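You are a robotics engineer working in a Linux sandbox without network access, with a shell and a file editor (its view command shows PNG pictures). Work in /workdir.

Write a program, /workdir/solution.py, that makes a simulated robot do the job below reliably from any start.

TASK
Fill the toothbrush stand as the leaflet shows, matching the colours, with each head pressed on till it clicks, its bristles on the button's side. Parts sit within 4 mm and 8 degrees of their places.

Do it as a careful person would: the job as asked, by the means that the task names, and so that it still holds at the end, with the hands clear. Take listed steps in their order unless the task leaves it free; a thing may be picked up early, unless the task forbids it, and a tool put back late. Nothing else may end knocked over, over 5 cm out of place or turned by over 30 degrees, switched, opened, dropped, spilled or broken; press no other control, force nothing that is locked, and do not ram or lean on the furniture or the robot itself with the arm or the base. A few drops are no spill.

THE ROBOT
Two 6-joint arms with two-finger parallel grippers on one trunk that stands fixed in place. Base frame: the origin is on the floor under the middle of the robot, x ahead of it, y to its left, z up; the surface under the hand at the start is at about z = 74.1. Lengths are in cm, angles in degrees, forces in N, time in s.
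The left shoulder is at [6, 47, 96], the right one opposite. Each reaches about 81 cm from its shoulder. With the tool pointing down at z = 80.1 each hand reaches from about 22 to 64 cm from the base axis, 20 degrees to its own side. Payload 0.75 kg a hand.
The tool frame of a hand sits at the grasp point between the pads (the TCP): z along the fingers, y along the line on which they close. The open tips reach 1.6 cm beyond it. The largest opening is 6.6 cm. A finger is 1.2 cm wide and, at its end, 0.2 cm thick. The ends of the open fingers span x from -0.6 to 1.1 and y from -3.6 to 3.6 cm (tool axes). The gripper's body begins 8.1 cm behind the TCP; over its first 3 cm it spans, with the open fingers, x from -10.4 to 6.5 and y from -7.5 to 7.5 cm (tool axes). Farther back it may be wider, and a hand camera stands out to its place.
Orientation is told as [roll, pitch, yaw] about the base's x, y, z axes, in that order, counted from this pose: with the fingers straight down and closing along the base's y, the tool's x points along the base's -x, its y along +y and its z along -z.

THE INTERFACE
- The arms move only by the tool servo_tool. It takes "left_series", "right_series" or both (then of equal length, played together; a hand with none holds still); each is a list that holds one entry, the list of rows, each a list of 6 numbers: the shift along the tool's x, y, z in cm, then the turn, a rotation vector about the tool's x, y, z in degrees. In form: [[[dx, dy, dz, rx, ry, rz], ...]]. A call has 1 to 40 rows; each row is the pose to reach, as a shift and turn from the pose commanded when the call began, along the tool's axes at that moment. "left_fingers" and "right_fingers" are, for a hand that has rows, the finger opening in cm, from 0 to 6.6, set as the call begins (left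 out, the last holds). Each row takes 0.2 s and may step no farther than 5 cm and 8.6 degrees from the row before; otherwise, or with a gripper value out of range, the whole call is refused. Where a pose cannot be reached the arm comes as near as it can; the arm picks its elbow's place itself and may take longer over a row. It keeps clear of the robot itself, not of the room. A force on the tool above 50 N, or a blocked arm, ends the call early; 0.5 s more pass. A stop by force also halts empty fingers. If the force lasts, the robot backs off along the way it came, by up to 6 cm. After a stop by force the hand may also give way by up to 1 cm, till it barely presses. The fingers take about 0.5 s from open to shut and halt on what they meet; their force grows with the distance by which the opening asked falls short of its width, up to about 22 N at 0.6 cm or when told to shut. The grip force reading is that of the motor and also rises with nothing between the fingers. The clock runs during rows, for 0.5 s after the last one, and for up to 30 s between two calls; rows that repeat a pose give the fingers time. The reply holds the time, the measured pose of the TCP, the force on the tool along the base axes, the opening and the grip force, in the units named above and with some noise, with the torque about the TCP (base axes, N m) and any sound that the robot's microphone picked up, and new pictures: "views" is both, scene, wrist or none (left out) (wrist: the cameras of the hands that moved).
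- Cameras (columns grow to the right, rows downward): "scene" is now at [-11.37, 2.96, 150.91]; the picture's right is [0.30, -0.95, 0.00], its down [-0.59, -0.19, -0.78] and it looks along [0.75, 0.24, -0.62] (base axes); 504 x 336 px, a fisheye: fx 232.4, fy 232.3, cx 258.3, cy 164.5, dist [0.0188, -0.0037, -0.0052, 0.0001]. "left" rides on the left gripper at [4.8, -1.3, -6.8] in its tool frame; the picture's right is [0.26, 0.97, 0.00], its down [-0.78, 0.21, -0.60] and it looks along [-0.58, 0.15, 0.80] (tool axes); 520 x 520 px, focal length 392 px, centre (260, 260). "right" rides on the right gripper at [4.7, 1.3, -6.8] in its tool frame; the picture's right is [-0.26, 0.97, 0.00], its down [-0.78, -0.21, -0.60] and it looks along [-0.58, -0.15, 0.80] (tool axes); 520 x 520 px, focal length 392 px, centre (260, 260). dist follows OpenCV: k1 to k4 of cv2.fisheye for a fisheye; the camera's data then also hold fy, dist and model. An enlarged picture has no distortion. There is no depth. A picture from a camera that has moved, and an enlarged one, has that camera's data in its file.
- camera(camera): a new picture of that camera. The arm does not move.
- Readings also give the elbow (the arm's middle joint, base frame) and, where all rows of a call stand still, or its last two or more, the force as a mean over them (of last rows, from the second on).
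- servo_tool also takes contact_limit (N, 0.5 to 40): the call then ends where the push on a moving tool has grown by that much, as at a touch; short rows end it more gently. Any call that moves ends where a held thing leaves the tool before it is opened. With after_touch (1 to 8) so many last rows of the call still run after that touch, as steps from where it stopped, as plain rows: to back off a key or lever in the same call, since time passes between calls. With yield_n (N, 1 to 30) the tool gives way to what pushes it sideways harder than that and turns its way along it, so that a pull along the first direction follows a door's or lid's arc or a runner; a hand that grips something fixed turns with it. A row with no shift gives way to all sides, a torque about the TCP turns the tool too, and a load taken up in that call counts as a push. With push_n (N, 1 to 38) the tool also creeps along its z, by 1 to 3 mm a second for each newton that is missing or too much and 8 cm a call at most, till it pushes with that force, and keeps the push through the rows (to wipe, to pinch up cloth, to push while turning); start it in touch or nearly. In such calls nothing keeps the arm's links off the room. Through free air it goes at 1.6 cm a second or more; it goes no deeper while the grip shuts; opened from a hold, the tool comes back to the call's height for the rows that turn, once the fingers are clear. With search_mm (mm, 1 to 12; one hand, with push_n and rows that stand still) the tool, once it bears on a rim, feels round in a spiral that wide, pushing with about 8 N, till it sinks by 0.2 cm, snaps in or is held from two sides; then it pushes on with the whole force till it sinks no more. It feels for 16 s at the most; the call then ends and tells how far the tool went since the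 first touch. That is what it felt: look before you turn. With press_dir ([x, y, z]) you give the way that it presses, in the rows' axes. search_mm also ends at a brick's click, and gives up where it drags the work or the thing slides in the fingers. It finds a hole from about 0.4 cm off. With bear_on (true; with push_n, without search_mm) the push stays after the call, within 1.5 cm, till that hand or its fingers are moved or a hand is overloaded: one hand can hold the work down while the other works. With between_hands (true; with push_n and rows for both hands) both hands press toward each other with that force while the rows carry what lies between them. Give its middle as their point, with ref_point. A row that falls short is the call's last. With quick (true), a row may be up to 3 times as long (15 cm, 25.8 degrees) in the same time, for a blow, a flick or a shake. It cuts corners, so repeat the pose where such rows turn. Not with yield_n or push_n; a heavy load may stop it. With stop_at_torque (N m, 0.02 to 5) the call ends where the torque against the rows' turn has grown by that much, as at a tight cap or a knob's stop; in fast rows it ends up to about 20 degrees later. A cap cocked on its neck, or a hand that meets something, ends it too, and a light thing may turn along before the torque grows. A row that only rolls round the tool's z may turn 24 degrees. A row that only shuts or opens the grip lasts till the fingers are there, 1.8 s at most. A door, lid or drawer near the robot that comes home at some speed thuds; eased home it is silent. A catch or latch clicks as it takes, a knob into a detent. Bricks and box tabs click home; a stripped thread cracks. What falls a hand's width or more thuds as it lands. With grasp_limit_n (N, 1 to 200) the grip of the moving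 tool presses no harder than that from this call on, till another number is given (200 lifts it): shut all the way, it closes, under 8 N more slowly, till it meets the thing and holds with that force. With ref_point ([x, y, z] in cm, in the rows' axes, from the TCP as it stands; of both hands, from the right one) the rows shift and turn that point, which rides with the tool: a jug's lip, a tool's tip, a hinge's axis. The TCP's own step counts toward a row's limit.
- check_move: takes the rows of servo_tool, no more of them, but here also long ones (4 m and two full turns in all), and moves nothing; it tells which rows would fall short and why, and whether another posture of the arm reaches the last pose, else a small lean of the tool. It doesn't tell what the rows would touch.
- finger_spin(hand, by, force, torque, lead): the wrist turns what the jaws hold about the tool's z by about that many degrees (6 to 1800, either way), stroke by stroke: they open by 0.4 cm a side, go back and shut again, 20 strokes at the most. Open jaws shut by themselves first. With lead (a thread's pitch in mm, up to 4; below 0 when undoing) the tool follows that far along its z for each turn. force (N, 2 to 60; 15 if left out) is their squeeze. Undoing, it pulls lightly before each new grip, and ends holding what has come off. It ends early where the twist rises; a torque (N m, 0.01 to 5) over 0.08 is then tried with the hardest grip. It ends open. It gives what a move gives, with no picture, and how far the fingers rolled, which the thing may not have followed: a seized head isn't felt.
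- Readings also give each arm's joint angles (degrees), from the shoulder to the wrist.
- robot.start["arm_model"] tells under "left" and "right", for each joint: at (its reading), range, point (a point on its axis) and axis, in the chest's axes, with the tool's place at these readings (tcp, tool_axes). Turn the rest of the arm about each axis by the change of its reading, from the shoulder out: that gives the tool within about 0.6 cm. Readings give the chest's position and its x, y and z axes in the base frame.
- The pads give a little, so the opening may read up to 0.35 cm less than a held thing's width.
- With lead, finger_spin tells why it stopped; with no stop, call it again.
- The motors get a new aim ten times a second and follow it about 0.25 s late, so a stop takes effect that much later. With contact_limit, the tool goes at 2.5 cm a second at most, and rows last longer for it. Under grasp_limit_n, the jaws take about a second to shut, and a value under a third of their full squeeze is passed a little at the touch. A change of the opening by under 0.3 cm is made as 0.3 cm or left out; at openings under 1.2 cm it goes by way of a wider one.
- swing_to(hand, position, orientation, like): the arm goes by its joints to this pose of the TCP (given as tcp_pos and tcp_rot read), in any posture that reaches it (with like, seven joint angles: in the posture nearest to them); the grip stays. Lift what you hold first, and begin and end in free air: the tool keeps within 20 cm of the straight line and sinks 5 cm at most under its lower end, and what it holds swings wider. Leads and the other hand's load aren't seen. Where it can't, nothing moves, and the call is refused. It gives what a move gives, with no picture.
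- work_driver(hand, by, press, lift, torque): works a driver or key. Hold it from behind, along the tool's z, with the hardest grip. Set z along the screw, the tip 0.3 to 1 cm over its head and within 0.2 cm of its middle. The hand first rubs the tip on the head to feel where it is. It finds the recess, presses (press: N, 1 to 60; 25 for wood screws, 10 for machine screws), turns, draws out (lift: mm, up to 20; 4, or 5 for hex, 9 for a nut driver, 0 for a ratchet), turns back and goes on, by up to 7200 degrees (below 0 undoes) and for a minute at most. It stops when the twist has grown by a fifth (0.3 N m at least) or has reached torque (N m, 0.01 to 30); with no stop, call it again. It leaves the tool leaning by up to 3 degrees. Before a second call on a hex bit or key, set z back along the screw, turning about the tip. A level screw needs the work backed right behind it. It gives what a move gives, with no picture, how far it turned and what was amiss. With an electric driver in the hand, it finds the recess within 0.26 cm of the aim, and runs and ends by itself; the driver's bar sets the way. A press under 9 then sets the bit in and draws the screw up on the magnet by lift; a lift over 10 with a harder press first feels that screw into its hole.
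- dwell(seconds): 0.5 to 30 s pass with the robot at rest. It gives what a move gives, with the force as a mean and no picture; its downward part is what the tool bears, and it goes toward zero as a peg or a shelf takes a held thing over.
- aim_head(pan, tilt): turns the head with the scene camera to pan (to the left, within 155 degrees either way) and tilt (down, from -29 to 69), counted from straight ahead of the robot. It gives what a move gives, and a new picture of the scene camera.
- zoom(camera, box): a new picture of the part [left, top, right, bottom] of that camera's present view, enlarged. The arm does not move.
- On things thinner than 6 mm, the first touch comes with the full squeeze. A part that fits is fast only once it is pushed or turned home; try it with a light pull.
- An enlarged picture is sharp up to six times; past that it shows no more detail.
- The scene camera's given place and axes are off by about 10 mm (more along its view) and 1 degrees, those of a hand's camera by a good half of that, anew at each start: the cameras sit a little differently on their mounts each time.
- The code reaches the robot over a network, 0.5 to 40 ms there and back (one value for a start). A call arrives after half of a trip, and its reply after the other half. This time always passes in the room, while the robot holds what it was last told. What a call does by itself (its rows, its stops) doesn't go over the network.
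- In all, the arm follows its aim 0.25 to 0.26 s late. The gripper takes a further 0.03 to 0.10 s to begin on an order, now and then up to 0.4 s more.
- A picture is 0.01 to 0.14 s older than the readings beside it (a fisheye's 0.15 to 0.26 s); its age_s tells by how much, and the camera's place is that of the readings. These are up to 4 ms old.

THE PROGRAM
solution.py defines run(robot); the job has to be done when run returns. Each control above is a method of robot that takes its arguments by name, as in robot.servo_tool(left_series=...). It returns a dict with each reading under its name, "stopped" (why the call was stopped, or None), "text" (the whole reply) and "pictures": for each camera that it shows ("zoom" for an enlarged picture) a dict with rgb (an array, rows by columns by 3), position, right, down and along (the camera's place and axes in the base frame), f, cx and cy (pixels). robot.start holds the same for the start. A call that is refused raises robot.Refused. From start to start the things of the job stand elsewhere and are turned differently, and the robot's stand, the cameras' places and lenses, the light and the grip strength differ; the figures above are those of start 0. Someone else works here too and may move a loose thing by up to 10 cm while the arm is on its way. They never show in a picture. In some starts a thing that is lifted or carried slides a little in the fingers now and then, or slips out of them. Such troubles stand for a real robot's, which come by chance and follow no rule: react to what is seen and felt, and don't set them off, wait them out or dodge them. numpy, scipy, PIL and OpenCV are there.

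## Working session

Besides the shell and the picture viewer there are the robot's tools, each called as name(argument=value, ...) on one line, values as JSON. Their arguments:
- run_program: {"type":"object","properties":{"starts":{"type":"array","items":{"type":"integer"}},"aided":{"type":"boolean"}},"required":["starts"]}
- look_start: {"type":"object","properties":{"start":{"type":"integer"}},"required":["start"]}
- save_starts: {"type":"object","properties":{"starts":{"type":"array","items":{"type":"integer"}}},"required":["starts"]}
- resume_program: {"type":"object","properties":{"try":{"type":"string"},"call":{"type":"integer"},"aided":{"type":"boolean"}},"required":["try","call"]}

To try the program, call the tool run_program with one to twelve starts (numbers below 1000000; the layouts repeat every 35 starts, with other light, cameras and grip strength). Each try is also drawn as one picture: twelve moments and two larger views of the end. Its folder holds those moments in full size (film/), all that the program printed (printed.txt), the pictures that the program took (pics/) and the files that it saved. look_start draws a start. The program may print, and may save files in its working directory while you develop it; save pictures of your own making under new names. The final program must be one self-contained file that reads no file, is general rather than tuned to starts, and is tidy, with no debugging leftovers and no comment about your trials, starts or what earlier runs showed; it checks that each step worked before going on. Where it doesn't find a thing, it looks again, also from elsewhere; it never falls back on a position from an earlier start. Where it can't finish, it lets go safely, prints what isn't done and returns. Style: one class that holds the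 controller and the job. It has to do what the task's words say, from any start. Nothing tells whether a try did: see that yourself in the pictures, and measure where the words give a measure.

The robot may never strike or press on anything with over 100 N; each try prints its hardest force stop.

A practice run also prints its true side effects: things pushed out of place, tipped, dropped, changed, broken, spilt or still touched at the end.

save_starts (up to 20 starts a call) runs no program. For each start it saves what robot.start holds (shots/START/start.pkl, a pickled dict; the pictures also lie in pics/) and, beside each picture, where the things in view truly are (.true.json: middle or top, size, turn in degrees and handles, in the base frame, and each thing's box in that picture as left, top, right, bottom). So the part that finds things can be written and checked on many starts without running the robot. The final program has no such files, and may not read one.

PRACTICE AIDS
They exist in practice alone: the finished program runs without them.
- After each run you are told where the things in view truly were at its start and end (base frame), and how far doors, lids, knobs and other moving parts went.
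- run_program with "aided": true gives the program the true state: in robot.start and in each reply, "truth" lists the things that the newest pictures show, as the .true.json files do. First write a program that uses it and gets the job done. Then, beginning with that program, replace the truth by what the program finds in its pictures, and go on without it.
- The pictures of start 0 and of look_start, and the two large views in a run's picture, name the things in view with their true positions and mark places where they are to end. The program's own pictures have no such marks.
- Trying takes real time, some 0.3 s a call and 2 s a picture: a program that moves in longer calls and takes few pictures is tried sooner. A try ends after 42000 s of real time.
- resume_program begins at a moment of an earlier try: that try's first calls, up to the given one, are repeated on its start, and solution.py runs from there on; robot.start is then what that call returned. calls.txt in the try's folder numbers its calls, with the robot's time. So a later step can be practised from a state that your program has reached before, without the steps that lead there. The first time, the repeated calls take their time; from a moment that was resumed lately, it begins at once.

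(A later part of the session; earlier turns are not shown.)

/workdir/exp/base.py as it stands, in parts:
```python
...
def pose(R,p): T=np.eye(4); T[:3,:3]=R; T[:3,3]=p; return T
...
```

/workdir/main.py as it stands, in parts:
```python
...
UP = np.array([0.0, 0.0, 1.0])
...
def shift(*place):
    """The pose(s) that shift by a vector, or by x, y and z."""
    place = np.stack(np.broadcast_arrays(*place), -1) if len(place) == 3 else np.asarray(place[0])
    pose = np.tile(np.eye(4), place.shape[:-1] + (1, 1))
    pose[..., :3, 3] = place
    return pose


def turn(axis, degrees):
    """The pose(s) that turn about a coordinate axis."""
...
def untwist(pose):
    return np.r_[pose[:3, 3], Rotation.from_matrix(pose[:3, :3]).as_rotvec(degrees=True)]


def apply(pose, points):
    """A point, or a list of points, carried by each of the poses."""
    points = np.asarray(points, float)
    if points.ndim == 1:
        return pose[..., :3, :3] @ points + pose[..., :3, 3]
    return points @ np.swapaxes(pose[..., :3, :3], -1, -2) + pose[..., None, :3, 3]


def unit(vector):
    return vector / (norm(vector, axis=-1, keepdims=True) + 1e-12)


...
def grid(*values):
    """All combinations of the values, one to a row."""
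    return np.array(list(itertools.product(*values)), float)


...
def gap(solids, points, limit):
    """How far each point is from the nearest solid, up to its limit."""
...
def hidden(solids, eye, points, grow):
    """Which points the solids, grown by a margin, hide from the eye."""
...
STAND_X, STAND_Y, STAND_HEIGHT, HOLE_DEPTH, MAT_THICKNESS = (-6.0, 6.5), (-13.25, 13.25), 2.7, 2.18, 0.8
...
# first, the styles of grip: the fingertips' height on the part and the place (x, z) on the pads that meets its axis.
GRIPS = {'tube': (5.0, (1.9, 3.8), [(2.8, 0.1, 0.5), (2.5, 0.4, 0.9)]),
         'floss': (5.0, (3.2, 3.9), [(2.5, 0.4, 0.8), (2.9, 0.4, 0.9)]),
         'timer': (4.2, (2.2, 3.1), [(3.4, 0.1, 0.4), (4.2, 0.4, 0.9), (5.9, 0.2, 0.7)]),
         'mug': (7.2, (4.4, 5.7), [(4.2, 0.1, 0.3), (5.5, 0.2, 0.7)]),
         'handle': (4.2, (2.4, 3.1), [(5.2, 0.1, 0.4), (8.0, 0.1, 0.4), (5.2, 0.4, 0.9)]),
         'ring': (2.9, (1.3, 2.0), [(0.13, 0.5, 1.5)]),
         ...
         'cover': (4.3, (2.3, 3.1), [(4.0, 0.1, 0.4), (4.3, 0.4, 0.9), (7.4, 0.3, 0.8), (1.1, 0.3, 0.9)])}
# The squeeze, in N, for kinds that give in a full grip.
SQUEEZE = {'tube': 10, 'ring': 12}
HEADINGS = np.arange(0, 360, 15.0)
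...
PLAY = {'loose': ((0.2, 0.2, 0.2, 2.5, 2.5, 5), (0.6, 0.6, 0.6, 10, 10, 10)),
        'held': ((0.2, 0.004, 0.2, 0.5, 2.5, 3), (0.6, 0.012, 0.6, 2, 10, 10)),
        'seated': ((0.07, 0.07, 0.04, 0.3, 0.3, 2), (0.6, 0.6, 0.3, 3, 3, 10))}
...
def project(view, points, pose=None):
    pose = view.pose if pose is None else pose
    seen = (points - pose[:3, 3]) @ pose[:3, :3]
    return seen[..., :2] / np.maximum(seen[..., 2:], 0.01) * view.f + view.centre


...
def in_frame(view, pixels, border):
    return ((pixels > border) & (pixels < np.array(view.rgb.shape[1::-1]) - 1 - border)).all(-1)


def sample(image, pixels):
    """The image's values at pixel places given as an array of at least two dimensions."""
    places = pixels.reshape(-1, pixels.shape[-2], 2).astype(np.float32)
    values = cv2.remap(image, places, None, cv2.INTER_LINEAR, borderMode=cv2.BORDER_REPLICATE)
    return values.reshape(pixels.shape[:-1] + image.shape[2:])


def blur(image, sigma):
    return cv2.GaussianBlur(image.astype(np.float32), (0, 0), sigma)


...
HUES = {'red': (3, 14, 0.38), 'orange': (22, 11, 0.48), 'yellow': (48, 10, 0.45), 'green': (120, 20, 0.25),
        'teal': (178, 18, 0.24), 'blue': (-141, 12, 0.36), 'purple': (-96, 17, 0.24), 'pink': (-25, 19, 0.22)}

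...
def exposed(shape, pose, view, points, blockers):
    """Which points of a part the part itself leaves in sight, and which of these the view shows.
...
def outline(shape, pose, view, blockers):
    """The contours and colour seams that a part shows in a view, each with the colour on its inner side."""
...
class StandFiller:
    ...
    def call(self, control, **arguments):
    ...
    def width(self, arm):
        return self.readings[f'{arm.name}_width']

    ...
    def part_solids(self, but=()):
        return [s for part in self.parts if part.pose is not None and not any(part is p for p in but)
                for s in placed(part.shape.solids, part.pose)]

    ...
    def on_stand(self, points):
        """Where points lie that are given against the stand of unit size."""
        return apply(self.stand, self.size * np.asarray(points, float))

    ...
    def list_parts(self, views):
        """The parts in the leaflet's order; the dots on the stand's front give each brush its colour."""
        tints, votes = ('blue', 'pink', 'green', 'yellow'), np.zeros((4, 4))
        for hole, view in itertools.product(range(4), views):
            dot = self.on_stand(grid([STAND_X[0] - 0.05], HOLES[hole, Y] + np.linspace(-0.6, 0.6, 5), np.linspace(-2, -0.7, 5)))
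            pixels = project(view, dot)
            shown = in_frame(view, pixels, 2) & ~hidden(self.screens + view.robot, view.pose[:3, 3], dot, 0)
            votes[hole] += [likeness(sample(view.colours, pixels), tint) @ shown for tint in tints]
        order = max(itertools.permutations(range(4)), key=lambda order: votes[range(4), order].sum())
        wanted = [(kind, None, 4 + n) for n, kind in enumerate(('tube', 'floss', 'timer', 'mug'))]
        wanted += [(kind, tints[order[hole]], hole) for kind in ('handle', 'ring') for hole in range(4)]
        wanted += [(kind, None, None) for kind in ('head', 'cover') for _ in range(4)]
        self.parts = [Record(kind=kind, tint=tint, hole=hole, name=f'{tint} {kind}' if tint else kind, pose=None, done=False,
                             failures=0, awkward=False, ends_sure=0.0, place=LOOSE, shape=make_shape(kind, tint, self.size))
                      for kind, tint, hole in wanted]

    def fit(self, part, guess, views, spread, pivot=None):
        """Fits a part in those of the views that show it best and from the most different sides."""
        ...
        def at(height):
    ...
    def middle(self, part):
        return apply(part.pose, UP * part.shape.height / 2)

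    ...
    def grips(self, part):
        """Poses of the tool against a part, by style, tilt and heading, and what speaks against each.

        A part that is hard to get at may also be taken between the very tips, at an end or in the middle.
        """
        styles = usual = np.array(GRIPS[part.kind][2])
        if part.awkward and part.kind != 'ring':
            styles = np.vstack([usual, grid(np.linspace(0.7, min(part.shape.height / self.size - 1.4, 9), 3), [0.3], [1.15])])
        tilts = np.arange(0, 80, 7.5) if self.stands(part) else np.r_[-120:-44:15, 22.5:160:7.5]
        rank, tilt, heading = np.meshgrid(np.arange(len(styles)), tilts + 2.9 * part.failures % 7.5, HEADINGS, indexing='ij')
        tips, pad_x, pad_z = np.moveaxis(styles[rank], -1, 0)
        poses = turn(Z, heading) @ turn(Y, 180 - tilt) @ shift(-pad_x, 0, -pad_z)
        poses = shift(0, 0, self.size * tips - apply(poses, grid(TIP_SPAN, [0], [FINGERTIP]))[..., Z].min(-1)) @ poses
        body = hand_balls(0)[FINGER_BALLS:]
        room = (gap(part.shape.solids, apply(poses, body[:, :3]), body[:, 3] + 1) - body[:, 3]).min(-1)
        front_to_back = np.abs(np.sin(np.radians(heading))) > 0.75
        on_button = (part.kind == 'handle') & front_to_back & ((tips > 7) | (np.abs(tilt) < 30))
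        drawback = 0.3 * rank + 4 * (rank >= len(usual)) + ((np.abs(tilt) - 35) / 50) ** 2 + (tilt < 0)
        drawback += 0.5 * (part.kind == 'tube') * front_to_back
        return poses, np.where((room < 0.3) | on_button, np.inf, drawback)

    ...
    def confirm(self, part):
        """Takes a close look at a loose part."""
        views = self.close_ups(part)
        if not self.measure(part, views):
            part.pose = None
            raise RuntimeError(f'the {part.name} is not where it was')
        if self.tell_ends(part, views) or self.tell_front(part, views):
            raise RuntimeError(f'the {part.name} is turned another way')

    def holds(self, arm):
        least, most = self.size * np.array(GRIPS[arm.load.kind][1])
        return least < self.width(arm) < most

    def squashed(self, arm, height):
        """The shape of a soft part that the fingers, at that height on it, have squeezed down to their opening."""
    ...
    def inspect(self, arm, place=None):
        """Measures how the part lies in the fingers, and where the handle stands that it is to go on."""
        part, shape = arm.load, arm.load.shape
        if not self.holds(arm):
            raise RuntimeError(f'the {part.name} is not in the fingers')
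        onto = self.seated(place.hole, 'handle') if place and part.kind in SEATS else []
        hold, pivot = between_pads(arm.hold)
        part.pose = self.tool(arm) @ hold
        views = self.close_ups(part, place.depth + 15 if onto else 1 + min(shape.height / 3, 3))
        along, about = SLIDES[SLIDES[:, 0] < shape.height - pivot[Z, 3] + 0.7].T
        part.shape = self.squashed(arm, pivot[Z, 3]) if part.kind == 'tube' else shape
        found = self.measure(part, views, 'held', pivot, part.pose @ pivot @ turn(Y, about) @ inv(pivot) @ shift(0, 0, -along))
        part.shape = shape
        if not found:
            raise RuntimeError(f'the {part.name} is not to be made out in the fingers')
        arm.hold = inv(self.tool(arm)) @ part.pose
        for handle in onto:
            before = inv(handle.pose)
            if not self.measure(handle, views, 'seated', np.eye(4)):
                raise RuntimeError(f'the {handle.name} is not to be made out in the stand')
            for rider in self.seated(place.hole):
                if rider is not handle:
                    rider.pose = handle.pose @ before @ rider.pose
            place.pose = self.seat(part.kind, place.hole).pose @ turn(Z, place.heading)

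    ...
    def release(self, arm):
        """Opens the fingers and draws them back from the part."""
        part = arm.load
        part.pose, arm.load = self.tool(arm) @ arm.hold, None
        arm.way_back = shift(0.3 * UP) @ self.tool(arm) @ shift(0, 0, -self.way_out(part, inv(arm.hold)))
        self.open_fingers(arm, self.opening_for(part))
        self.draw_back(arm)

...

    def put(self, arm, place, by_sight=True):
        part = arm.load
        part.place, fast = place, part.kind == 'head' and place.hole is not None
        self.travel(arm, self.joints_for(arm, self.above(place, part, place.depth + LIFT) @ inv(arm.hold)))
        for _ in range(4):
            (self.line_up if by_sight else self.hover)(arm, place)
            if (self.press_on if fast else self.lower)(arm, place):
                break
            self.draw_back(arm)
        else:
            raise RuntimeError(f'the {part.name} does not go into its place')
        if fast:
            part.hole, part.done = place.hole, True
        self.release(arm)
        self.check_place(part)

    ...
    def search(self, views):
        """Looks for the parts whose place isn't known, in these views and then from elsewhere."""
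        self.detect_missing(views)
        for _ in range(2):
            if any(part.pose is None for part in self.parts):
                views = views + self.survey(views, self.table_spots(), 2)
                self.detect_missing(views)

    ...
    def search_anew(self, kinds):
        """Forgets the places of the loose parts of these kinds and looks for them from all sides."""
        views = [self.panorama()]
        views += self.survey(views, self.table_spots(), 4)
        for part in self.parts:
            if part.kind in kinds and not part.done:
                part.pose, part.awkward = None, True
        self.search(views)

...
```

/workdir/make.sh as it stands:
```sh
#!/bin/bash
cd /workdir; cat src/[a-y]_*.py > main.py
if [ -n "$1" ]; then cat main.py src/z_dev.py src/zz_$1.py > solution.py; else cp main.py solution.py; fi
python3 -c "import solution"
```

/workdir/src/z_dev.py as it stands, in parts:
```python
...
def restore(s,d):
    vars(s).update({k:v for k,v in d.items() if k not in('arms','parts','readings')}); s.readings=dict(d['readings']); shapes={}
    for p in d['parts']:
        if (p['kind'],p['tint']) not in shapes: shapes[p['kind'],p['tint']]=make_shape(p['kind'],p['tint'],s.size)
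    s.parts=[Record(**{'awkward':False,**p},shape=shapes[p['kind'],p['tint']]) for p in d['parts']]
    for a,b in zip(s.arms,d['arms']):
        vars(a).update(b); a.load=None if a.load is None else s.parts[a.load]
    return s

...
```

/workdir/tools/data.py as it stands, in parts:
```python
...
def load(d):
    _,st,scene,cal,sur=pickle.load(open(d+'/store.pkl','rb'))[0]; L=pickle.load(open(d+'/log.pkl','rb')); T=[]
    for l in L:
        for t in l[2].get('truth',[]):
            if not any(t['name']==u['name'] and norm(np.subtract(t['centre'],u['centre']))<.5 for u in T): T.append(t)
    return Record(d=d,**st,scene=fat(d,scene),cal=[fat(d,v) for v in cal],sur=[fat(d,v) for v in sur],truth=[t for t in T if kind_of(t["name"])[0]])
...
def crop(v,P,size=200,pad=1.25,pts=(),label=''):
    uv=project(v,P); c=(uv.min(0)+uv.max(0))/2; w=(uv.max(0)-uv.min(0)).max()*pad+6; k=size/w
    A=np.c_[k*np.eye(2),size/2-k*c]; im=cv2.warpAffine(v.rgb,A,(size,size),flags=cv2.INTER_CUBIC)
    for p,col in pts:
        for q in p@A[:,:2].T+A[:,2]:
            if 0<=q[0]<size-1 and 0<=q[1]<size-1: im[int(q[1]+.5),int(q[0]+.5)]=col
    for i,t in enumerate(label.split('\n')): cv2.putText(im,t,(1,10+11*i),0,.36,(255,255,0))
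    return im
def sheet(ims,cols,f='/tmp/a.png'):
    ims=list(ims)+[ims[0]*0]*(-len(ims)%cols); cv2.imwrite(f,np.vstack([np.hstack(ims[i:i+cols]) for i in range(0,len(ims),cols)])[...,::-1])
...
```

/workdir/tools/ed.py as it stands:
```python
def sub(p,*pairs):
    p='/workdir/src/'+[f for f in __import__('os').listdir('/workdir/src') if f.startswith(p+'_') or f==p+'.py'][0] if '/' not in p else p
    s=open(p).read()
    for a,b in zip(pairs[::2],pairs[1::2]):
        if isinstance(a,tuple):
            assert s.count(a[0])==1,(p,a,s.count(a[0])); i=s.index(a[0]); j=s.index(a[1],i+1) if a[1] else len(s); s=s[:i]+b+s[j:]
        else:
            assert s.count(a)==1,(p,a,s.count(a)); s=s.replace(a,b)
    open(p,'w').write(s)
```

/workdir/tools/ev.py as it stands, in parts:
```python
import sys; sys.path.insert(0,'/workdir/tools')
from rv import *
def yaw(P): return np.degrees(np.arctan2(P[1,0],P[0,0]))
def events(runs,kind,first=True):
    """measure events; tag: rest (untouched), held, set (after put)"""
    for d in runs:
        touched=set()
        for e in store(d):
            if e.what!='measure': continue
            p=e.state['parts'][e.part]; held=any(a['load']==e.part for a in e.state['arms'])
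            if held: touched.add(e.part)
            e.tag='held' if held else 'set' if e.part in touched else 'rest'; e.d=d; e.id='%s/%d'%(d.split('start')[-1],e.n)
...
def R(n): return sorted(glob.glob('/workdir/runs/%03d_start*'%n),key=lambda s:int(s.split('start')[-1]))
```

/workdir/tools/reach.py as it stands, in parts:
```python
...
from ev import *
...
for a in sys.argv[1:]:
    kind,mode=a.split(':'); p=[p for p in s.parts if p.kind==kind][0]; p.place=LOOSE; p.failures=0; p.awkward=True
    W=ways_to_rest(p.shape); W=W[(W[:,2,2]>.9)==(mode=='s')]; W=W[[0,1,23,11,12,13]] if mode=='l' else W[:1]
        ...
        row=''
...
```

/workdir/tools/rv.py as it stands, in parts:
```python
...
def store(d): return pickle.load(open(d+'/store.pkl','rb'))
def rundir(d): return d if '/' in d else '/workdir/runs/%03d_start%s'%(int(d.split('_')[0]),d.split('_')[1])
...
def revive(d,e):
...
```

```bash
cd /workdir; grep -n "pink ring" runs/028_start60/dev.txt | sed -E 's/ +/ /g' | cut -c1-160; for s in 110 33; do echo == $s; grep -B9 -A3 "TROUBLE" runs/028_start$s/dev.txt | sed -E 's/ +/ /g' | cut -c1-150; done; echo == 128; grep -B12 -A8 "stopped" runs/028_start128/dev.txt | sed -E 's/ +/ /g' | cut -c1-220
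```

```text
232:#645 1092s CARRY pink ring right cost 0.9 grip h1.7 tilt 0 from [ 37.96 -41.96 74.94] tilt 1.1 yaw -1
233:#649 1100s measure pink ring 3 d [ 0.11 0.01 -0.23 2.97 1.88 -0.78] e0.35 c0.65 s2.6
234:#649 1100s TROUBLE RuntimeError: the pink ring needs another grip
305:#836 1385s detect 9 views: pink ring [ 37.97 -41.95 74.98] tilt 1.3 yaw 1
306:#836 1385s CARRY pink ring right cost 0.6 grip h1.8 tilt 3 from [ 37.97 -41.95 74.98] tilt 1.3 yaw 1
307:#840 1393s measure pink ring 3 d [ 0.09 -0.03 -0.28 1.53 2.4 -0.97] e0.39 c0.69 s2.6
308:#840 1393s TROUBLE RuntimeError: the pink ring needs another grip
309:#881 1468s detect 9 views: pink ring [ 37.97 -41.94 74.96] tilt 1.4 yaw -0
310:#881 1468s CARRY pink ring right cost 0.8 grip h1.8 tilt 6 from [ 37.97 -41.94 74.96] tilt 1.4 yaw -0
311:#885 1475s measure pink ring 3 d [ 0.09 -0.03 -0.23 1.42 0.64 -0.02] e0.38 c0.71 s2.6
312:#885 1475s TROUBLE RuntimeError: the pink ring needs another grip
313:#927 1548s detect 9 views: pink ring [ 37.97 -41.95 74.96] tilt 0.3 yaw 0
314:#927 1548s CARRY pink ring right cost 0.7 grip h1.7 tilt 1 from [ 37.97 -41.95 74.96] tilt 0.3 yaw 0
315:#931 1555s measure pink ring 3 d [ 0.09 -0.02 -0.26 1.21 1.02 0.03] e0.37 c0.64 s2.6
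316:#931 1555s TROUBLE RuntimeError: the pink ring needs another grip
317:#945 1569s END ['no way is left to go on', 'the pink ring is not in its place', 'the head is not in its place', 'the head is not in its place', 'the head is
== 110
#204 383s measure timer 3 d [-0.12 -0.04 0.04 0.46 0.14 -0.08] e0.81 c0.99 s1.5
#204 383s SITS timer True [-0.12 -0.04 0.04 0.46 0.14 -0.08]
#246 459s detect 9 views: tube [67.38 14.14 73.6 ] tilt 0.8 yaw -144
#246 459s CARRY tube left cost 7.7 grip h11.3 tilt 38 from [67.38 14.14 73.6 ] tilt 0.8 yaw -144
#250 469s measure tube 3 d [ 0.05 0.07 0.06 0.55 0.01 -0.83] e0.57 c0.99 s2.2
#251 474s creep [ 0.07 -0.14 0.02 0.23 -0.08 -0.07] [-7.3, 3.1, 0.6]
#254 474s measure tube 3 d [ 0.01 0.03 0.02 0.13 -0.03 0.19] e0.60 c0.99 s1.7
#255 476s creep [-0.09 0.01 -0.05 0.37 0.24 0.23] [-8.2, 4.1, 1.3]
#256 481s width 1.73 10 7.8
#256 481s TROUBLE RuntimeError: the fingers missed the tube
#282 528s detect 7 views: tube [67.37 14.14 73.64] tilt 0.8 yaw 39
#282 528s CARRY tube left cost 8.3 grip h11.3 tilt 33 from [67.37 14.14 73.64] tilt 0.8 yaw 39
#286 538s measure tube 3 d [-0.04 -0.1 0.03 -0.43 0.13 -1.16] e0.58 c0.98 s2.2
--
#291 546s creep [ 0.1 0.21 0. 0.21 0.11 -0.11] [-7.3, 4.5, 0.5]
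#292 550s width 1.90 10 7.4
#293 552s lift [-0.05 0.01 1.79] [6.4, -2.8, -3.4]
#294 553s lift [-0.17 0.11 2.4 ] [1.6, -0.2, -2.9]
#297 553s measure tube 3 d [-0.15 -0.08 0.06 -0.36 0.9 3.51] e0.64 c0.98 s1.9
#297 553s put 4 [50.99 0.81 75.01] tilt 0.0 yaw -9
#301 559s measure tube 3 d [-0.2 0.01 -0. -0.04 1.13 0.22] e0.63 c0.95 s2.3
#302 562s hover [-0.15 0.16 2.88] [0.2 0.2 0.2] [0.8, -1.2, 2.2]
#303 566s hover [0.01 0.02 2.67] [0.1 0.1 0.1] [-1.3, 1.4, 0.8]
#303 566s TROUBLE RuntimeError: the tube is not in the fingers
#329 619s detect 7 views: tube [50.96 0.81 74.83] tilt 0.2 yaw -9 DONE
#329 619s CARRY blue handle right cost 0.5 grip h10.2 tilt 23 from [ 46.23 -31.35 74.49] tilt 0.2 yaw -10
#333 630s measure blue handle 3 d [ 0.01 0.01 -0.03 0.07 -0.1 0.16] e0.66 c0.97 s2.7
== 33
#1288 1995s measure cover 3 d [-0.01 0.07 0.01 0.8 -0.04 -0.23] e0.60 c0.99 s1.0
#1289 1998s creep [ 0.18 0.06 0.04 0.06 0.5 -0.24] [-7.7, -3.0, 1.0]
#1292 1998s measure cover 3 d [-0. -0.02 0.01 -0.26 -0.02 -0.23] e0.56 c0.99 s1.0
#1293 2000s creep [ 0.03 -0.06 -0.1 -0.14 0.27 -0.18] [-8.6, -3.0, 1.1]
#1294 2002s width 2.75 200 33.3
#1295 2005s lift [-0.01 0.03 1.79] [1.5, -0.3, -2.3]
#1296 2006s lift [-0.02 0.04 2.94] [3.2, 0.9, -3.0]
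#1299 2006s measure cover 3 d [-0.14 0.01 -0.01 0.32 0.8 0.27] e0.58 c0.99 s1.2
#1299 2006s put 0 [47.2 6.33 86.56] tilt 0.1 yaw -33
#1299 2006s TROUBLE RuntimeError: no clear way for the right arm
#1300 2010s put None [ 60.7 -25.02 74.75] tilt 0.0 yaw -33
#1304 2014s measure cover 3 d [-0.08 0.05 0.01 0.12 0.58 -1.93] e0.48 c1.00 s1.3
#1305 2018s hover [-0. -0.02 0.82] [-0. -0.1 0.2] [2.2, -0.9, 1.9]
== 128
#947 1446s measure yellow handle 3 d [ 0.01 -0.02 -0.01 -0.02 0. 0.11] e0.62 c0.96 s2.0
#948 1448s press [ 0.09 -0.09 1.89] [ 0.1 -0.2 -0.1] [1.1, 0.7, 2.5]
#949 1449s press [0.05 0.02 1.37] [-0. -0.2 -0. ] [1.0, -0.5, 2.0]
#950 1451s press [0.09 0.14 0.98] [ 0.3 -0.4 0. ] [1.3, 0.3, 8.0]
#951 1452s press [0.1 0.02 0.66] [ 0.2 -0.3 -0.3] [0.9, 0.5, 6.4]
#952 1454s press [0.05 0.02 0.58] [ 0.2 -0.2 0.1] [0.1, -0.3, 9.1]
#953 1455s press [0.19 0.07 0.47] [ 0.3 -0.6 -0.1] [1.7, 1.9, 15.9]
#954 1456s press [0.16 0.06 0.43] [ 0.3 -0.6 0.1] [3.0, 0.4, 18.9]
#955 1458s press [0.17 0.1 0.4 ] [ 0.5 -0.7 0.1] [2.9, 1.7, 21.5]
#956 1459s press [0.02 0.03 0.38] [ 0.3 -0.4 0.1] [-1.1, -0.4, 20.8]
#957 1460s press [0.13 0.08 0.36] [ 0.4 -0.5 0.1] [-1.4, -1.5, 23.4]
#958 1462s press [0.19 0.11 0.33] [ 0.4 -0.7 0. ] [-3.4, -3.4, 24.6]
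#959 1463s servo_tool ['heard: snap', 'stopped in row 4 (right hand): the force on the tool passed its limit at 50 N (the readings are from after the stop); the commanded pose is now the measured one']
#960 1464s press [ 0.17 0.05 -0.05] [ 0.6 -0.3 -0. ] [3.0, 1.6, 4.3]
#965 1470s measure head 3 d [-0.01 0.01 -0.05 0.1 0.59 0.59] e0.65 c1.00 s3.0
#965 1470s SITS head True [-0.01 0.01 -0.05 0.1 0.59 0.59]
#980 1484s CARRY cover right cost 1.0 grip h6.1 tilt 30 from [ 39.25 -36.03 73.89] tilt 0.3 yaw 5
#985 1499s measure cover 3 d [-0.02 0.08 0.14 -0.2 -0.28 -0.62] e0.58 c0.97 s1.2
#986 1505s creep [-0.19 -0.09 -0.02 -0.3 0.14 0.02] [-1.0, -0.9, 1.2]
#989 1505s measure cover 3 d [ 0.03 -0.02 -0.03 0.07 0.15 0.92] e0.58 c0.98 s1.0
#990 1506s creep [ 0.02 0.1 -0.08 -0.46 0.03 0.38] [-0.2, -0.2, 2.1]
```

```bash
cd /workdir; export OMP_NUM_THREADS=1 OPENBLAS_NUM_THREADS=1; cat > /tmp/p60.py <<'E'
import sys; sys.path.insert(0,'/workdir/tools')
from ev import *
d=rundir('28_60'); e=[e for e in store(d) if e.n==649 and e.what=='measure'][0]
s,V=revive(d,e); p=s.parts[e.part]; print(s.mat_top,s.size,p.pose[:3,3],e.fit.pose[:3,3]); ims=[]
for v in V:
    f=s.fit(p,p.pose,[v],PLAY['loose'][0]); print(v.pose[:3,3],'e%.2f c%.2f s%.2f'%(f.edges,f.colours,f.seen),untwist(inv(p.pose)@f.pose))
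    ims.append(crop(v,apply(p.pose,grid((-1.2,1.2),(-1.2,1.2),(-.3,1.2))),500,1.0,[(outline(p.shape,P,v,[]).pixels,c) for P,c in ((p.pose,(255,255,0)),(e.fit.pose,(0,255,0)))],''))
    c=sample(v.colours,project(v,apply(e.fit.pose,s.size*turn(Z,HEADINGS)[:,:3,0]*.72+UP*.85))[None])[0]; m=np.median(c,0); r,g,b=m; print(m,np.degrees(np.arctan2(.866*(g-b),r-(g+b)/2)),np.hypot(.866*(g-b),r-(g+b)/2)/(m.max()+8))
sheet(ims,3)
E
python3 /tmp/p60.py
```

```text
74.91432631744352 0.9554246600051318 [ 37.96 -41.96  74.94] [ 38.07 -41.95  74.71]
[-12.16   1.74 148.77] e0.52 c0.64 s0.61 [ 0.01  0.    0.01 -0.    0.15  0.01]
[166.52 114.1  157.45] -50.6809 0.27802214
[ 23.24  42.74 110.1 ] e0.40 c1.00 s1.00 [-0.05  0.06 -0.18 -0.2   0.31 -0.02]
[140.54 110.76 141.  ] -60.757195 0.20143202
[ 33.91 -40.92  85.71] e0.38 c0.37 s1.00 [0.03 0.01 0.02 0.09 0.18 0.02]
[215.22 152.79 209.92] -55.60481 0.268568
```

View /tmp/a.png

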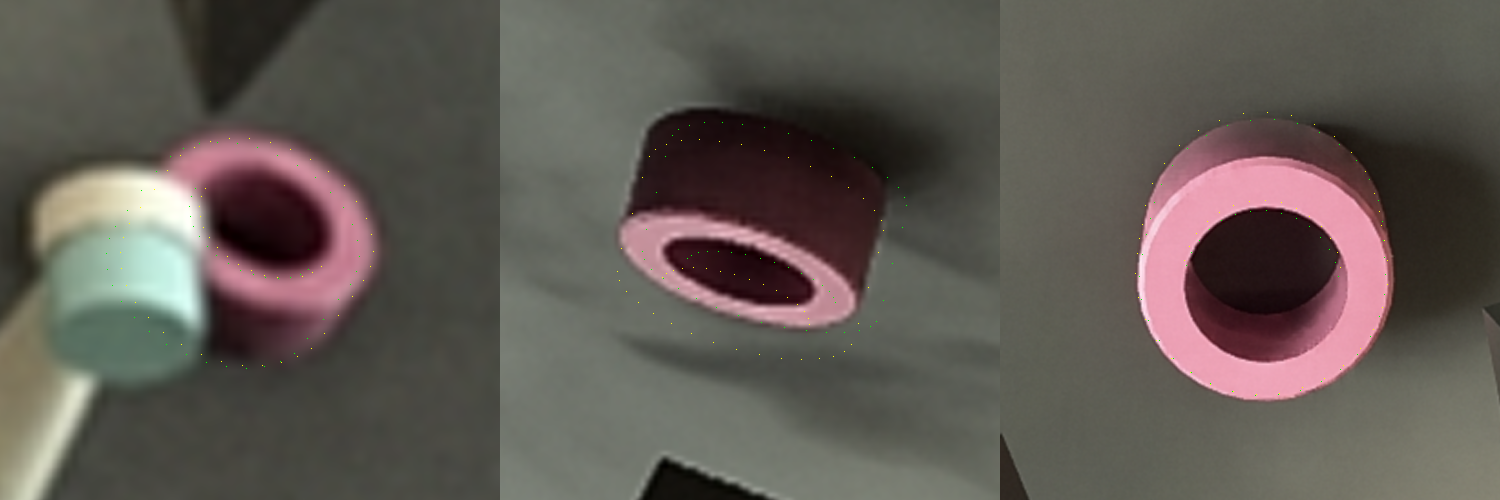

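```bash
cd /workdir; export OMP_NUM_THREADS=1 OPENBLAS_NUM_THREADS=1; cat > tools/wb.py <<'E'
import sys; sys.path.insert(0,'/workdir/tools')
from ev import *
out={}
for r in sys.argv[2:]:
  for d in R(int(r)):
    S=store(d); e=[e for e in S if e.what=='detect'][0]; c=[e for e in S if e.what=='carry'][0]
    _,V=revive(d,e); s,_=revive(d,c); D={}
    for v in V:
        img=blur(v.rgb,.8)
        def add(k,pts):
            if len(pts): D.setdefault((v.source,k),[]).append(sample(img,project(v,pts)[None])[0])
        for k,pts in (('mat',s.on_stand(grid((-8.5,-10),range(-12,13),[-STAND_HEIGHT]))),('stand',s.on_stand(grid([-.4],range(-12,13),[0.])))):
            add(k,pts[in_frame(v,project(v,pts),3)&~hidden(s.part_solids()+v.robot,v.pose[:3,3],pts,.2)])
        for p in s.parts:
            if p.pose is None or p.kind=='ring': continue
            F=p.shape.faces; facing=(unit(apply(inv(p.pose),v.pose[:3,3])-F.at)*F.normal).sum(1); i=np.flatnonzero(facing>.5)[::3]
            if not len(i): continue
            i=i[exposed(p.shape,p.pose,v,F.at[i],s.screens+s.part_solids([p]))[1]]
            for k in set(F.colour[i]): add(k+(p.kind if k=='white' else ''),apply(p.pose,F.at[i[F.colour[i]==k]]))
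    out[d]={k:np.median(np.vstack(v),0) for k,v in D.items()}; out[d]['white']=s.white
pickle.dump(out,open(sys.argv[1],'wb'))
E
python3 tools/wb.py /tmp/wb1.pkl 22 26 & python3 tools/wb.py /tmp/wb2.pkl 23 28; wait; cat > /tmp/wb3.py <<'E'
import pickle,numpy as np
np.set_printoptions(precision=3,suppress=True,linewidth=200)
O={**pickle.load(open('/tmp/wb1.pkl','rb')),**pickle.load(open('/tmp/wb2.pkl','rb'))}
def ch(c): c=np.log(c+1); return c-c.mean(-1,keepdims=True)
def hue(c): r,g,b=c.T; return np.degrees(np.arctan2(.866*(g-b),r-(g+b)/2))
for src in ('zoom','left'):
    G=lambda k: np.array([o.get((src,k),np.full(3,np.nan)) for o in O.values()])
    M,S=ch(G('mat')),ch(G('stand')); print(src,'mat',M.mean(0),M.std(0),'stand',S.mean(0),S.std(0),'stand clipped',(G('stand').max(1)>245).sum())
    for k in ('whitetube','whitehandle','whitehead','clear','bristle','pink','yellow','green','blue','purple','teal','orange','red'):
        row=''
        for a,b in ((0,0),(1,0),(0,1),(.5,.5),(.3,.6),(.2,.8)):
            c=G(k)/np.exp(a*(M-M.mean(0))+b*(S-S.mean(0)))
            if k.startswith(('white','clear','bristle')): x=ch(c); x=100*np.linalg.norm(x-np.nanmean(x,0),axis=1)
            else: x=hue(c); x=np.abs((x-hue(np.nanmean(c,0))+180)%360-180)
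            row+='  %4.1f/%4.1f'%(np.sqrt(np.nanmean(x**2)),np.nanmax(x))
        print('%12s'%k,row)
o=O['/workdir/runs/028_start60']; print(o['white'],o['zoom','mat'],o['zoom','stand'],o['zoom','whitetube'])
E
python3 /tmp/wb3.py
```

```text
zoom mat [ 0.061  0.018 -0.079] [0.035 0.025 0.035] stand [ 0.061  0.032 -0.092] [0.04  0.023 0.047] stand clipped 18
   whitetube    7.8/20.8   5.8/13.3   7.0/21.1   5.8/17.2   6.1/18.7   6.4/19.5
 whitehandle    5.4/12.6   2.7/11.9   4.1/10.3   2.2/ 5.0   2.6/ 6.0   3.2/ 7.9
   whitehead    6.9/18.6   3.7/ 8.7   6.5/15.1   4.6/ 9.7   5.1/10.1   5.7/12.4
       clear    5.6/13.9   2.2/ 5.4   5.5/14.4   3.2/ 7.5   3.7/ 9.3   4.5/11.6
     bristle    6.1/13.6   2.4/ 5.6   6.0/15.0   3.7/ 8.2   4.3/10.0   5.1/12.3
        pink    6.7/20.2   4.8/16.7   6.7/20.5   5.5/18.6   5.8/18.5   6.2/19.7
      yellow    4.0/14.3   2.5/ 5.4   3.0/ 7.5   2.6/ 5.7   2.7/ 7.0   2.8/ 6.8
       green    5.4/18.6   3.6/ 8.2   5.8/13.6   4.4/10.3   4.7/10.7   5.2/11.8
        blue    4.3/12.1   2.9/ 7.6   3.3/ 8.0   2.8/ 7.5   2.9/ 8.1   3.0/ 7.8
      purple   10.7/34.3   8.2/39.8  12.2/42.4   9.0/34.0   9.6/32.2  10.8/35.8
        teal   18.6/44.1  18.4/39.2  16.0/39.0  16.8/39.1  16.5/39.6  16.2/39.0
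      orange    3.5/ 7.2   3.1/ 7.1   3.1/ 6.5   3.1/ 6.8   3.1/ 6.5   3.1/ 6.6
         red    8.4/32.7   7.5/27.7   7.5/28.2   7.5/27.9   7.6/28.4   7.5/28.1
left mat [ 0.059  0.015 -0.075] [0.036 0.032 0.038] stand [ 0.09   0.028 -0.119] [0.037 0.033 0.042] stand clipped 5
   whitetube    8.9/18.6   5.5/10.7   6.3/15.6   5.7/10.6   5.9/11.2   6.0/12.3
 whitehandle    5.9/13.3   1.8/ 5.5   2.7/11.2   1.7/ 3.8   1.8/ 4.7   2.2/ 7.8
   whitehead    6.0/12.1   1.8/ 4.2   2.9/12.9   1.9/ 4.8   2.1/ 6.5   2.4/ 9.6
       clear    6.3/12.7   1.7/ 3.6   3.2/15.2   2.1/ 6.9   2.4/ 8.7   2.7/11.9
     bristle    6.4/13.5   2.9/ 6.7   4.0/12.8   3.2/ 7.4   3.3/ 8.0   3.6/ 9.5
        pink    5.6/13.6   4.5/10.9   4.9/10.2   4.6/10.5   4.7/10.7   4.8/10.2
      yellow    3.5/ 7.7   2.1/ 4.4   2.3/ 4.5   2.2/ 4.4   2.2/ 4.2   2.2/ 4.5
       green    5.3/11.0   2.8/ 5.9   3.6/10.4   3.0/ 6.4   3.2/ 6.8   3.4/ 8.3
        blue    6.2/15.1   3.6/ 8.3   4.1/ 9.0   3.7/ 8.4   3.8/ 8.6   3.9/ 8.4
      purple   11.4/38.2   8.0/32.1   9.5/34.5   7.9/31.5   8.1/32.2   8.7/31.2
        teal   11.9/26.2   9.8/25.5   9.8/25.0   9.6/25.2   9.7/25.0   9.7/25.1
      orange    2.8/ 6.8   2.4/ 5.1   2.4/ 5.2   2.4/ 5.2   2.4/ 5.2   2.4/ 5.2
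         red    5.8/18.2   5.5/15.1   5.3/13.7   5.4/14.5   5.4/14.7   5.3/14.0
{'zoom': array([1.097, 1.052, 0.861], dtype=float32), 'left': array([1.081, 1.073, 0.854], dtype=float32), 'right': array([1.119, 1.051, 0.84 ], dtype=float32)} [95.921 93.871 80.858] [254.892 252.945 214.846] [155.609 150.605 126.434]
```

```bash
cd /workdir; cat >> /tmp/wb3.py <<'E'
print()
for src in ('zoom','left','right'):
  for k in ('pink','yellow','green','blue','purple','teal','orange','red'):
    c=np.array([o[src,k]/o['white'].get(src,1) for o in O.values() if (src,k) in o]); h=hue(c); m=hue(c.mean(0)); h=m+(h-m+180)%360-180
    r,g,b=c.T; sat=np.hypot(.866*(g-b),r-(g+b)/2)/(c.max(1)+8)
    if src!='left': print(src,k,np.percentile(h,[0,5,50,95,100]).round(),np.percentile(sat,[0,5,50]).round(2),np.percentile(c.max(1),[0,50]).round())
E
python3 /tmp/wb3.py | tail -16; python3 - <<'E'
import re,glob,collections,numpy as np
D=collections.defaultdict(list)
for f in glob.glob('/workdir/runs/02[2368]_*/dev.txt'):
    for l in open(f):
        m=re.search(r'measure (.*?) \d d .*e([\d.]+) c([\d.]+) s',l)
        if m: D[m[1],f.split('/')[-2][1:].replace('start','')].append((float(m[2]),float(m[3])))
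for k in sorted({k for k,_ in D}):
    L=sorted((np.mean(v,0)[1],np.mean(v,0)[0],r) for (n,r),v in D.items() if n==k); print('%14s'%k,'  '.join('%s c%.2f e%.2f'%(r,c,e) for c,e,r in L[:4]))
E
```

```text
zoom pink [-52. -37. -26. -16. -10.] [0.27 0.28 0.34] [ 81. 116.]
zoom yellow [43. 44. 49. 53. 53.] [0.6  0.64 0.7 ] [ 83. 116.]
zoom green [115. 116. 121. 131. 132.] [0.36 0.36 0.41] [66. 88.]
zoom blue [-150. -148. -144. -141. -141.] [0.43 0.48 0.51] [58. 84.]
zoom purple [-104. -102.  -98.  -93.  -77.] [0.24 0.32 0.4 ] [ 43. 173.]
zoom teal [-199. -196. -182. -169. -166.] [0.22 0.23 0.37] [46. 74.]
zoom orange [14. 16. 22. 28. 30.] [0.4  0.48 0.62] [ 80. 126.]
zoom red [-81.  -5.   6.  18.  35.] [0.05 0.26 0.58] [41. 92.]
right pink [-47. -45. -33. -25. -19.] [0.28 0.3  0.34] [ 93. 146.]
right yellow [41. 42. 46. 50. 51.] [0.55 0.58 0.66] [61. 95.]
right green [112. 116. 121. 129. 131.] [0.35 0.36 0.4 ] [51. 72.]
right blue [-147. -146. -144. -140. -140.] [0.42 0.44 0.51] [54. 81.]
right purple [-105. -103.  -99.  -93.  -88.] [0.23 0.3  0.39] [ 70. 128.]
right teal [-193. -185. -176. -169. -165.] [0.29 0.3  0.5 ] [41. 94.]
right orange [14. 15. 22. 29. 33.] [0.36 0.48 0.61] [ 83. 127.]
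right red [-7. -5.  4. 11. 14.] [0.45 0.49 0.59] [40. 89.]
   blue handle 22_54 c0.87 e0.51  22_50 c0.88 e0.53  28_116 c0.91 e0.59  26_20 c0.91 e0.55
     blue ring 22_50 c0.81 e0.63  22_48 c0.82 e0.57  28_32 c0.83 e0.59  23_86 c0.84 e0.61
         cover 22_48 c0.58 e0.46  22_50 c0.58 e0.44  22_46 c0.60 e0.47  22_40 c0.62 e0.47
         floss 22_52 c0.79 e0.44  22_46 c0.82 e0.53  22_47 c0.82 e0.54  22_42 c0.87 e0.46
  green handle 22_48 c0.78 e0.59  22_50 c0.88 e0.53  22_47 c0.90 e0.61  22_41 c0.91 e0.53
    green ring 22_50 c0.77 e0.54  22_46 c0.85 e0.55  26_24 c0.88 e0.53  26_30 c0.88 e0.60
          head 22_46 c0.83 e0.57  22_40 c0.85 e0.62  22_42 c0.87 e0.58  22_50 c0.92 e0.59
           mug 22_52 c0.70 e0.46  22_50 c0.75 e0.53  22_38 c0.77 e0.47  22_42 c0.78 e0.38
   pink handle 22_42 c0.68 e0.46  23_42 c0.89 e0.56  26_24 c0.91 e0.61  26_22 c0.93 e0.66
     pink ring 26_29 c0.62 e0.48  28_60 c0.67 e0.37  22_42 c0.78 e0.47  26_24 c0.79 e0.62
         timer 22_50 c0.67 e0.50  22_47 c0.77 e0.61  22_54 c0.77 e0.58  22_41 c0.80 e0.55
          tube 22_42 c0.70 e0.45  23_42 c0.83 e0.55  28_116 c0.92 e0.63  23_71 c0.93 e0.63
 yellow handle 22_42 c0.80 e0.55  22_48 c0.84 e0.62  23_80 c0.87 e0.63  23_88 c0.90 e0.61
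   yellow ring 22_42 c0.73 e0.45  22_50 c0.75 e0.58  22_46 c0.77 e0.53  26_29 c0.84 e0.58
```

```bash
cd /workdir; grep -n "holds(" src/*.py; python3 - <<'E'
import sys; sys.path.insert(0,'/workdir/tools')
from ed import sub
sub('c',"'pink': (-25, 19, 0.22)","'pink': (-33, 24, 0.22)")
sub('b','''# The squeeze, in N,''','''# Up to what height a kind may be taken between the very tips where nothing else reaches it.
TIP_GRIPS = {'tube': 5.0, 'floss': 3.3, 'timer': 6.6, 'mug': 6.1, 'handle': 9.0, 'head': 3.3, 'cover': 8.2}
# The squeeze, in N,''',"'tube': (5.0, (1.9, 3.8)","'tube': (5.0, (1.5, 3.8)")
sub('g','''        if part.awkward and part.kind != 'ring':
            styles = np.vstack([usual, grid(np.linspace(0.7, min(part.shape.height / self.size - 1.4, 9), 3), [0.3], [1.15])])
''','''        if part.searches > 1 and part.kind in TIP_GRIPS:
            styles = np.vstack([usual, grid(np.linspace(0.7, TIP_GRIPS[part.kind], 3), [0.3], [1.15])])
''','A part that is hard to get at may also be taken between the very tips, at an end or in the middle.','A part that has held the job up twice may also be taken between the very tips, at an end or in the middle.')
sub('f','awkward=False','searches=0')
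sub('i','part.pose, part.awkward = None, True','part.pose, part.searches = None, part.searches + 1')
sub('z_dev',"'awkward':False","'searches':0")
sub('h','''            raise RuntimeError(f'the {part.name} is turned another way')

    def holds(self, arm):
        least, most = self.size * np.array(GRIPS[arm.load.kind][1])
        return least < self.width(arm) < most
''','''            raise RuntimeError(f'the {part.name} is turned another way')
        sunk = -gap(self.ground, apply(part.pose, part.shape.corners), 1).min()
        part.pose = shift(np.clip(sunk - 0.05, 0, 0.3) * UP) @ part.pose

    def holds(self, arm):
        return self.width(arm) > 0.25
''','''        if not self.holds(arm):
            raise RuntimeError(f'the fingers missed the {part.name}')
''','''        least, most = self.size * np.array(GRIPS[part.kind][1])
        if not least < self.width(arm) < most:
            self.release(arm)
            part.pose = None
            raise RuntimeError(f'the fingers missed the {part.name}')
''','''            if (self.press_on if fast else self.lower)(arm, place):
''','''            if (self.press_on if fast else self.lower)(arm, place) or not by_sight:
''','''    def put(self, arm, place, by_sight=True):
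''','''    def put(self, arm, place, by_sight=True):
        """Brings the held part to a place and lets it go.  Without sight, it is let go where it first bears on something."""
''')
E
./make.sh full; sed -i 's/p.awkward=True/p.searches=2/' tools/reach.py; grep -h "width" runs/02[2368]_*/dev.txt | awk '{print $4}' | sort -n | head -5; python3 - <<'E'
import pickle,glob
for f in glob.glob('/workdir/runs/02[1238]_*/log.pkl'):
    L=pickle.load(open(f,'rb'))
    for i,l in enumerate(L):
        if l[2].get('stopped') and 'held thing' in l[2]['stopped']:
            a='left' if 'left hand' in l[2]['stopped'] else 'right'; print(f.split('/')[-2],i,[x[2].get(a+'_width') for x in L[i-1:i+2]])
E
```

```text
src/h_handle.py:43:    def holds(self, arm):
src/h_handle.py:57:        if not self.holds(arm):
src/h_handle.py:90:        if not self.holds(arm):
src/i_job.py:99:                if arm.load and not self.holds(arm):
0.00
1.04
1.04
1.05
1.06
023_start80 476 [None, 0.0, 4.19]
023_start87 428 [None, 0.39, 4.39]
023_start79 344 [None, 0.0, 4.06]
```

```bash
cd /workdir; python3 - <<'E'
import sys; sys.path.insert(0,'/workdir/tools')
from ed import sub
sub('h','''        return self.width(arm) > 0.25
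''','''        """Whether the fingers still have the part, be it by a thinner end."""
        return self.width(arm) > 0.4 * self.size * GRIPS[arm.load.kind][1][0]
''')
sub('i','''            try:
                if arm.load and not self.holds(arm):''','''            try:
                self.call('dwell', seconds=0.5)
                if arm.load and not self.holds(arm):''')
E
./make.sh full; python3 - <<'E'
import re,glob
for f in sorted(glob.glob('/workdir/runs/02[68]_*/dev.txt')):
    t=open(f).read(); c=re.findall(r'CARRY (.*?) (?:left|right) cost ([\d.]+)',t)
    print(f.split('/')[-2],len(c),'max cost %.1f'%max(float(x[1]) for x in c),'detects',t.count(' detect '),re.findall(r'cpu.*',t))
E
```

```text
026_start20 22 max cost 5.2 detects 1 ['cpu 260 real 3165']
026_start21 23 max cost 10.0 detects 1 ['cpu 314 real 3464']
026_start22 21 max cost 5.2 detects 1 ['cpu 231 real 3035']
026_start23 24 max cost 8.3 detects 1 ['cpu 302 real 3589']
026_start24 23 max cost 7.4 detects 1 ['cpu 269 real 3236']
026_start25 4 max cost 5.8 detects 4 ['cpu 183 real 1321']
026_start26 22 max cost 4.0 detects 1 ['cpu 253 real 3011']
026_start27 21 max cost 3.6 detects 1 ['cpu 234 real 3143']
026_start28 23 max cost 7.0 detects 1 ['cpu 297 real 3474']
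026_start29 23 max cost 7.7 detects 16 ['cpu 322 real 4124']
026_start30 22 max cost 4.7 detects 2 ['cpu 255 real 2990']
026_start31 24 max cost 7.9 detects 2 ['cpu 326 real 3513']
028_start110 22 max cost 8.3 detects 4 ['cpu 280 real 3113']
028_start111 23 max cost 9.3 detects 1 ['cpu 257 real 3176']
028_start116 23 max cost 13.9 detects 1 ['cpu 256 real 3129']
028_start122 22 max cost 11.8 detects 2 ['cpu 345 real 3605']
028_start123 21 max cost 6.5 detects 1 ['cpu 267 real 3137']
028_start128 22 max cost 4.3 detects 1 ['cpu 232 real 3177']
028_start134 22 max cost 5.2 detects 14 ['cpu 261 real 3397']
028_start136 23 max cost 7.6 detects 1 ['cpu 347 real 3468']
028_start32 25 max cost 14.4 detects 2 ['cpu 278 real 3438']
028_start33 25 max cost 11.4 detects 4 ['cpu 293 real 3467']
028_start34 23 max cost 9.8 detects 1 ['cpu 252 real 3169']
028_start60 19 max cost 28.7 detects 5 ['cpu 261 real 2434']
```

```bash
cd /workdir; for r in 026_start29 028_start134 028_start33 028_start32; do echo == $r; grep " detect " runs/$r/dev.txt | sed -E 's/ +/ /g' | cut -c1-140 | (head -2; echo ..; tail -3); done; grep " detect " runs/026_start29/dev.txt | tail -2;  grep " detect " runs/028_start134/dev.txt | tail -2; grep "CARRY\| detect " runs/028_start33/dev.txt | cut -c1-130 | head -12;  grep "CARRY timer" runs/028_start60/dev.txt | cut -c1-130
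```

```text
== 026_start29
#77 182s detect 31 views: 
#134 303s detect 7 views: pink ring MISSING
..
== 028_start134
#78 177s detect 31 views: 
#135 303s detect 7 views: pink ring MISSING
..
== 028_start33
#78 181s detect 31 views: 
#297 546s detect 9 views: mug [ 78.79 -23.22 73.79] tilt 1.0 yaw -2
..
== 028_start32
#77 167s detect 31 views: 
#300 560s detect 9 views: timer [60.18 1.06 73.75] tilt 0.2 yaw -1
..
#721 1564s detect 7 views: pink ring MISSING
#731 1596s detect 11 views: pink ring [37.34 -3.49 74.34] tilt 0.6 yaw 0
#591 1240s detect 11 views: pink ring [37.35 -3.41 74.42] tilt 2.8 yaw 1
#654 1364s detect 7 views: pink ring [37.22 -3.22 74.21] tilt 2.1 yaw -1
#78 181s detect 31 views: 
#78 181s CARRY floss right cost 1.2 grip h4.6 tilt 38 from [ 38.32 -27.42  73.99] tilt 0.5 yaw 2
#129 282s CARRY timer left cost 2.2 grip h8.2 tilt 45 from [44.57 19.79 74.74] tilt 0.1 yaw -1
#179 356s CARRY tube left cost 7.2 grip h3.5 tilt 97 from [55.95 30.88 75.86] tilt 95.1 yaw -92
#219 408s CARRY tube left cost 4.4 grip h4.5 tilt 53 from [37.8  19.61 76.77] tilt 94.9 yaw -57
#297 546s detect 9 views: mug [ 78.79 -23.22  73.79] tilt 1.0 yaw -2
#297 546s CARRY blue handle right cost 0.4 grip h7.5 tilt 30 from [ 60.43 -23.93  74.79] tilt 0.1 yaw 12
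#337 603s CARRY mug right cost 11.4 grip h8.1 tilt 70 from [ 78.79 -23.22  73.79] tilt 1.0 yaw -2
#384 673s CARRY green handle right cost 0.4 grip h7.5 tilt 30 from [ 59.32 -18.78  74.77] tilt 0.1 yaw 11
#432 744s CARRY blue handle right cost 0.2 grip h7.5 tilt 30 from [ 57.92 -36.44  74.71] tilt 0.0 yaw -19
#480 814s CARRY yellow handle left cost 3.8 grip h7.5 tilt 30 from [51.04 19.42 74.78] tilt 0.1 yaw 13
#520 868s CARRY yellow handle right cost 0.5 grip h10.4 tilt 23 from [38.72  6.09 74.79] tilt 0.1 yaw -3
#283 533s CARRY timer left cost 28.7 grip h0.3 tilt 135 from [63.3   7.5  75.35] tilt 90.4 yaw 96
#325 596s CARRY timer left cost 11.8 grip h4.3 tilt 90 from [47.94  9.72 76.3 ] tilt 89.9 yaw -167
#366 661s CARRY timer left cost 5.7 grip h7.5 tilt 53 from [46.5   2.07 76.33] tilt 90.3 yaw -153
#407 727s CARRY timer right cost 0.8 grip h5.1 tilt 23 from [49.33 -4.2  74.9 ] tilt 0.3 yaw -89
```

```bash
cd /workdir; export OMP_NUM_THREADS=1 OPENBLAS_NUM_THREADS=1; cat > /tmp/p29.py <<'E'
import sys; sys.path.insert(0,'/workdir/tools')
from ev import *
ims=[]
for r in ('26_29','28_134'):
  d=rundir(r); S=store(d); c=[e for e in S if e.what=='carry'][0]; s0,_=revive(d,c); P=[p for p in s0.parts if p.name=='pink ring'][0].pose
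  for k,e in enumerate([e for e in S if e.what=='detect'][:4]):
    s,V=revive(d,e); s=s0 if k==0 else s; p=[p for p in s.parts if p.name=='pink ring'][0]
    f=s.fit(p,P,V,(.15,.15,.15,3,3,5)); print(r,e.n,'e%.2f c%.2f s%.2f q%.2f'%(f.edges,f.colours,f.seen,f.quality),f.found,f.pose[:3,3])
    if k==1:
      for v in [v for v in V if in_frame(v,project(v,P[None,:3,3]),5).all()][:6]:
        f=s.fit(p,P,[v],(.15,.15,.15,3,3,5))
        c=sample(v.colours,project(v,apply(f.pose,s.size*turn(Z,HEADINGS)[:,:3,0]*.72+UP*.9))[None])[0]; m=np.median(c,0); R_,g,b=m
        ims.append(crop(v,apply(P,grid((-2,2),(-2,2),(-1,2))),260,1.0,[],'e%.2f c%.2f h%.0f s%.2f'%(f.edges,f.colours,np.degrees(np.arctan2(.866*(g-b),R_-(g+b)/2)),np.hypot(.866*(g-b),R_-(g+b)/2)/(m.max()+8))))
sheet(ims+[ims[0]*0]*(-len(ims)%6),6)
E
python3 /tmp/p29.py
```

```text
26_29 77 e0.52 c0.95 s5.82 q0.51 True [37.37 -3.47 74.43]
26_29 134 e0.29 c0.48 s5.00 q0.20 False [37.36 -3.47 74.38]
26_29 144 e0.38 c0.70 s6.00 q0.32 True [37.39 -3.49 74.35]
26_29 208 e0.37 c0.68 s4.00 q0.30 True [37.39 -3.48 74.34]
28_134 78 e0.40 c0.56 s4.89 q0.30 True [37.33 -3.43 74.48]
28_134 135 e0.32 c0.47 s3.00 q0.22 False [37.31 -3.42 74.47]
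28_134 146 e0.33 c0.55 s4.00 q0.25 True [37.31 -3.42 74.47]
28_134 215 e0.36 c0.69 s5.00 q0.30 True [37.31 -3.42 74.45]
```

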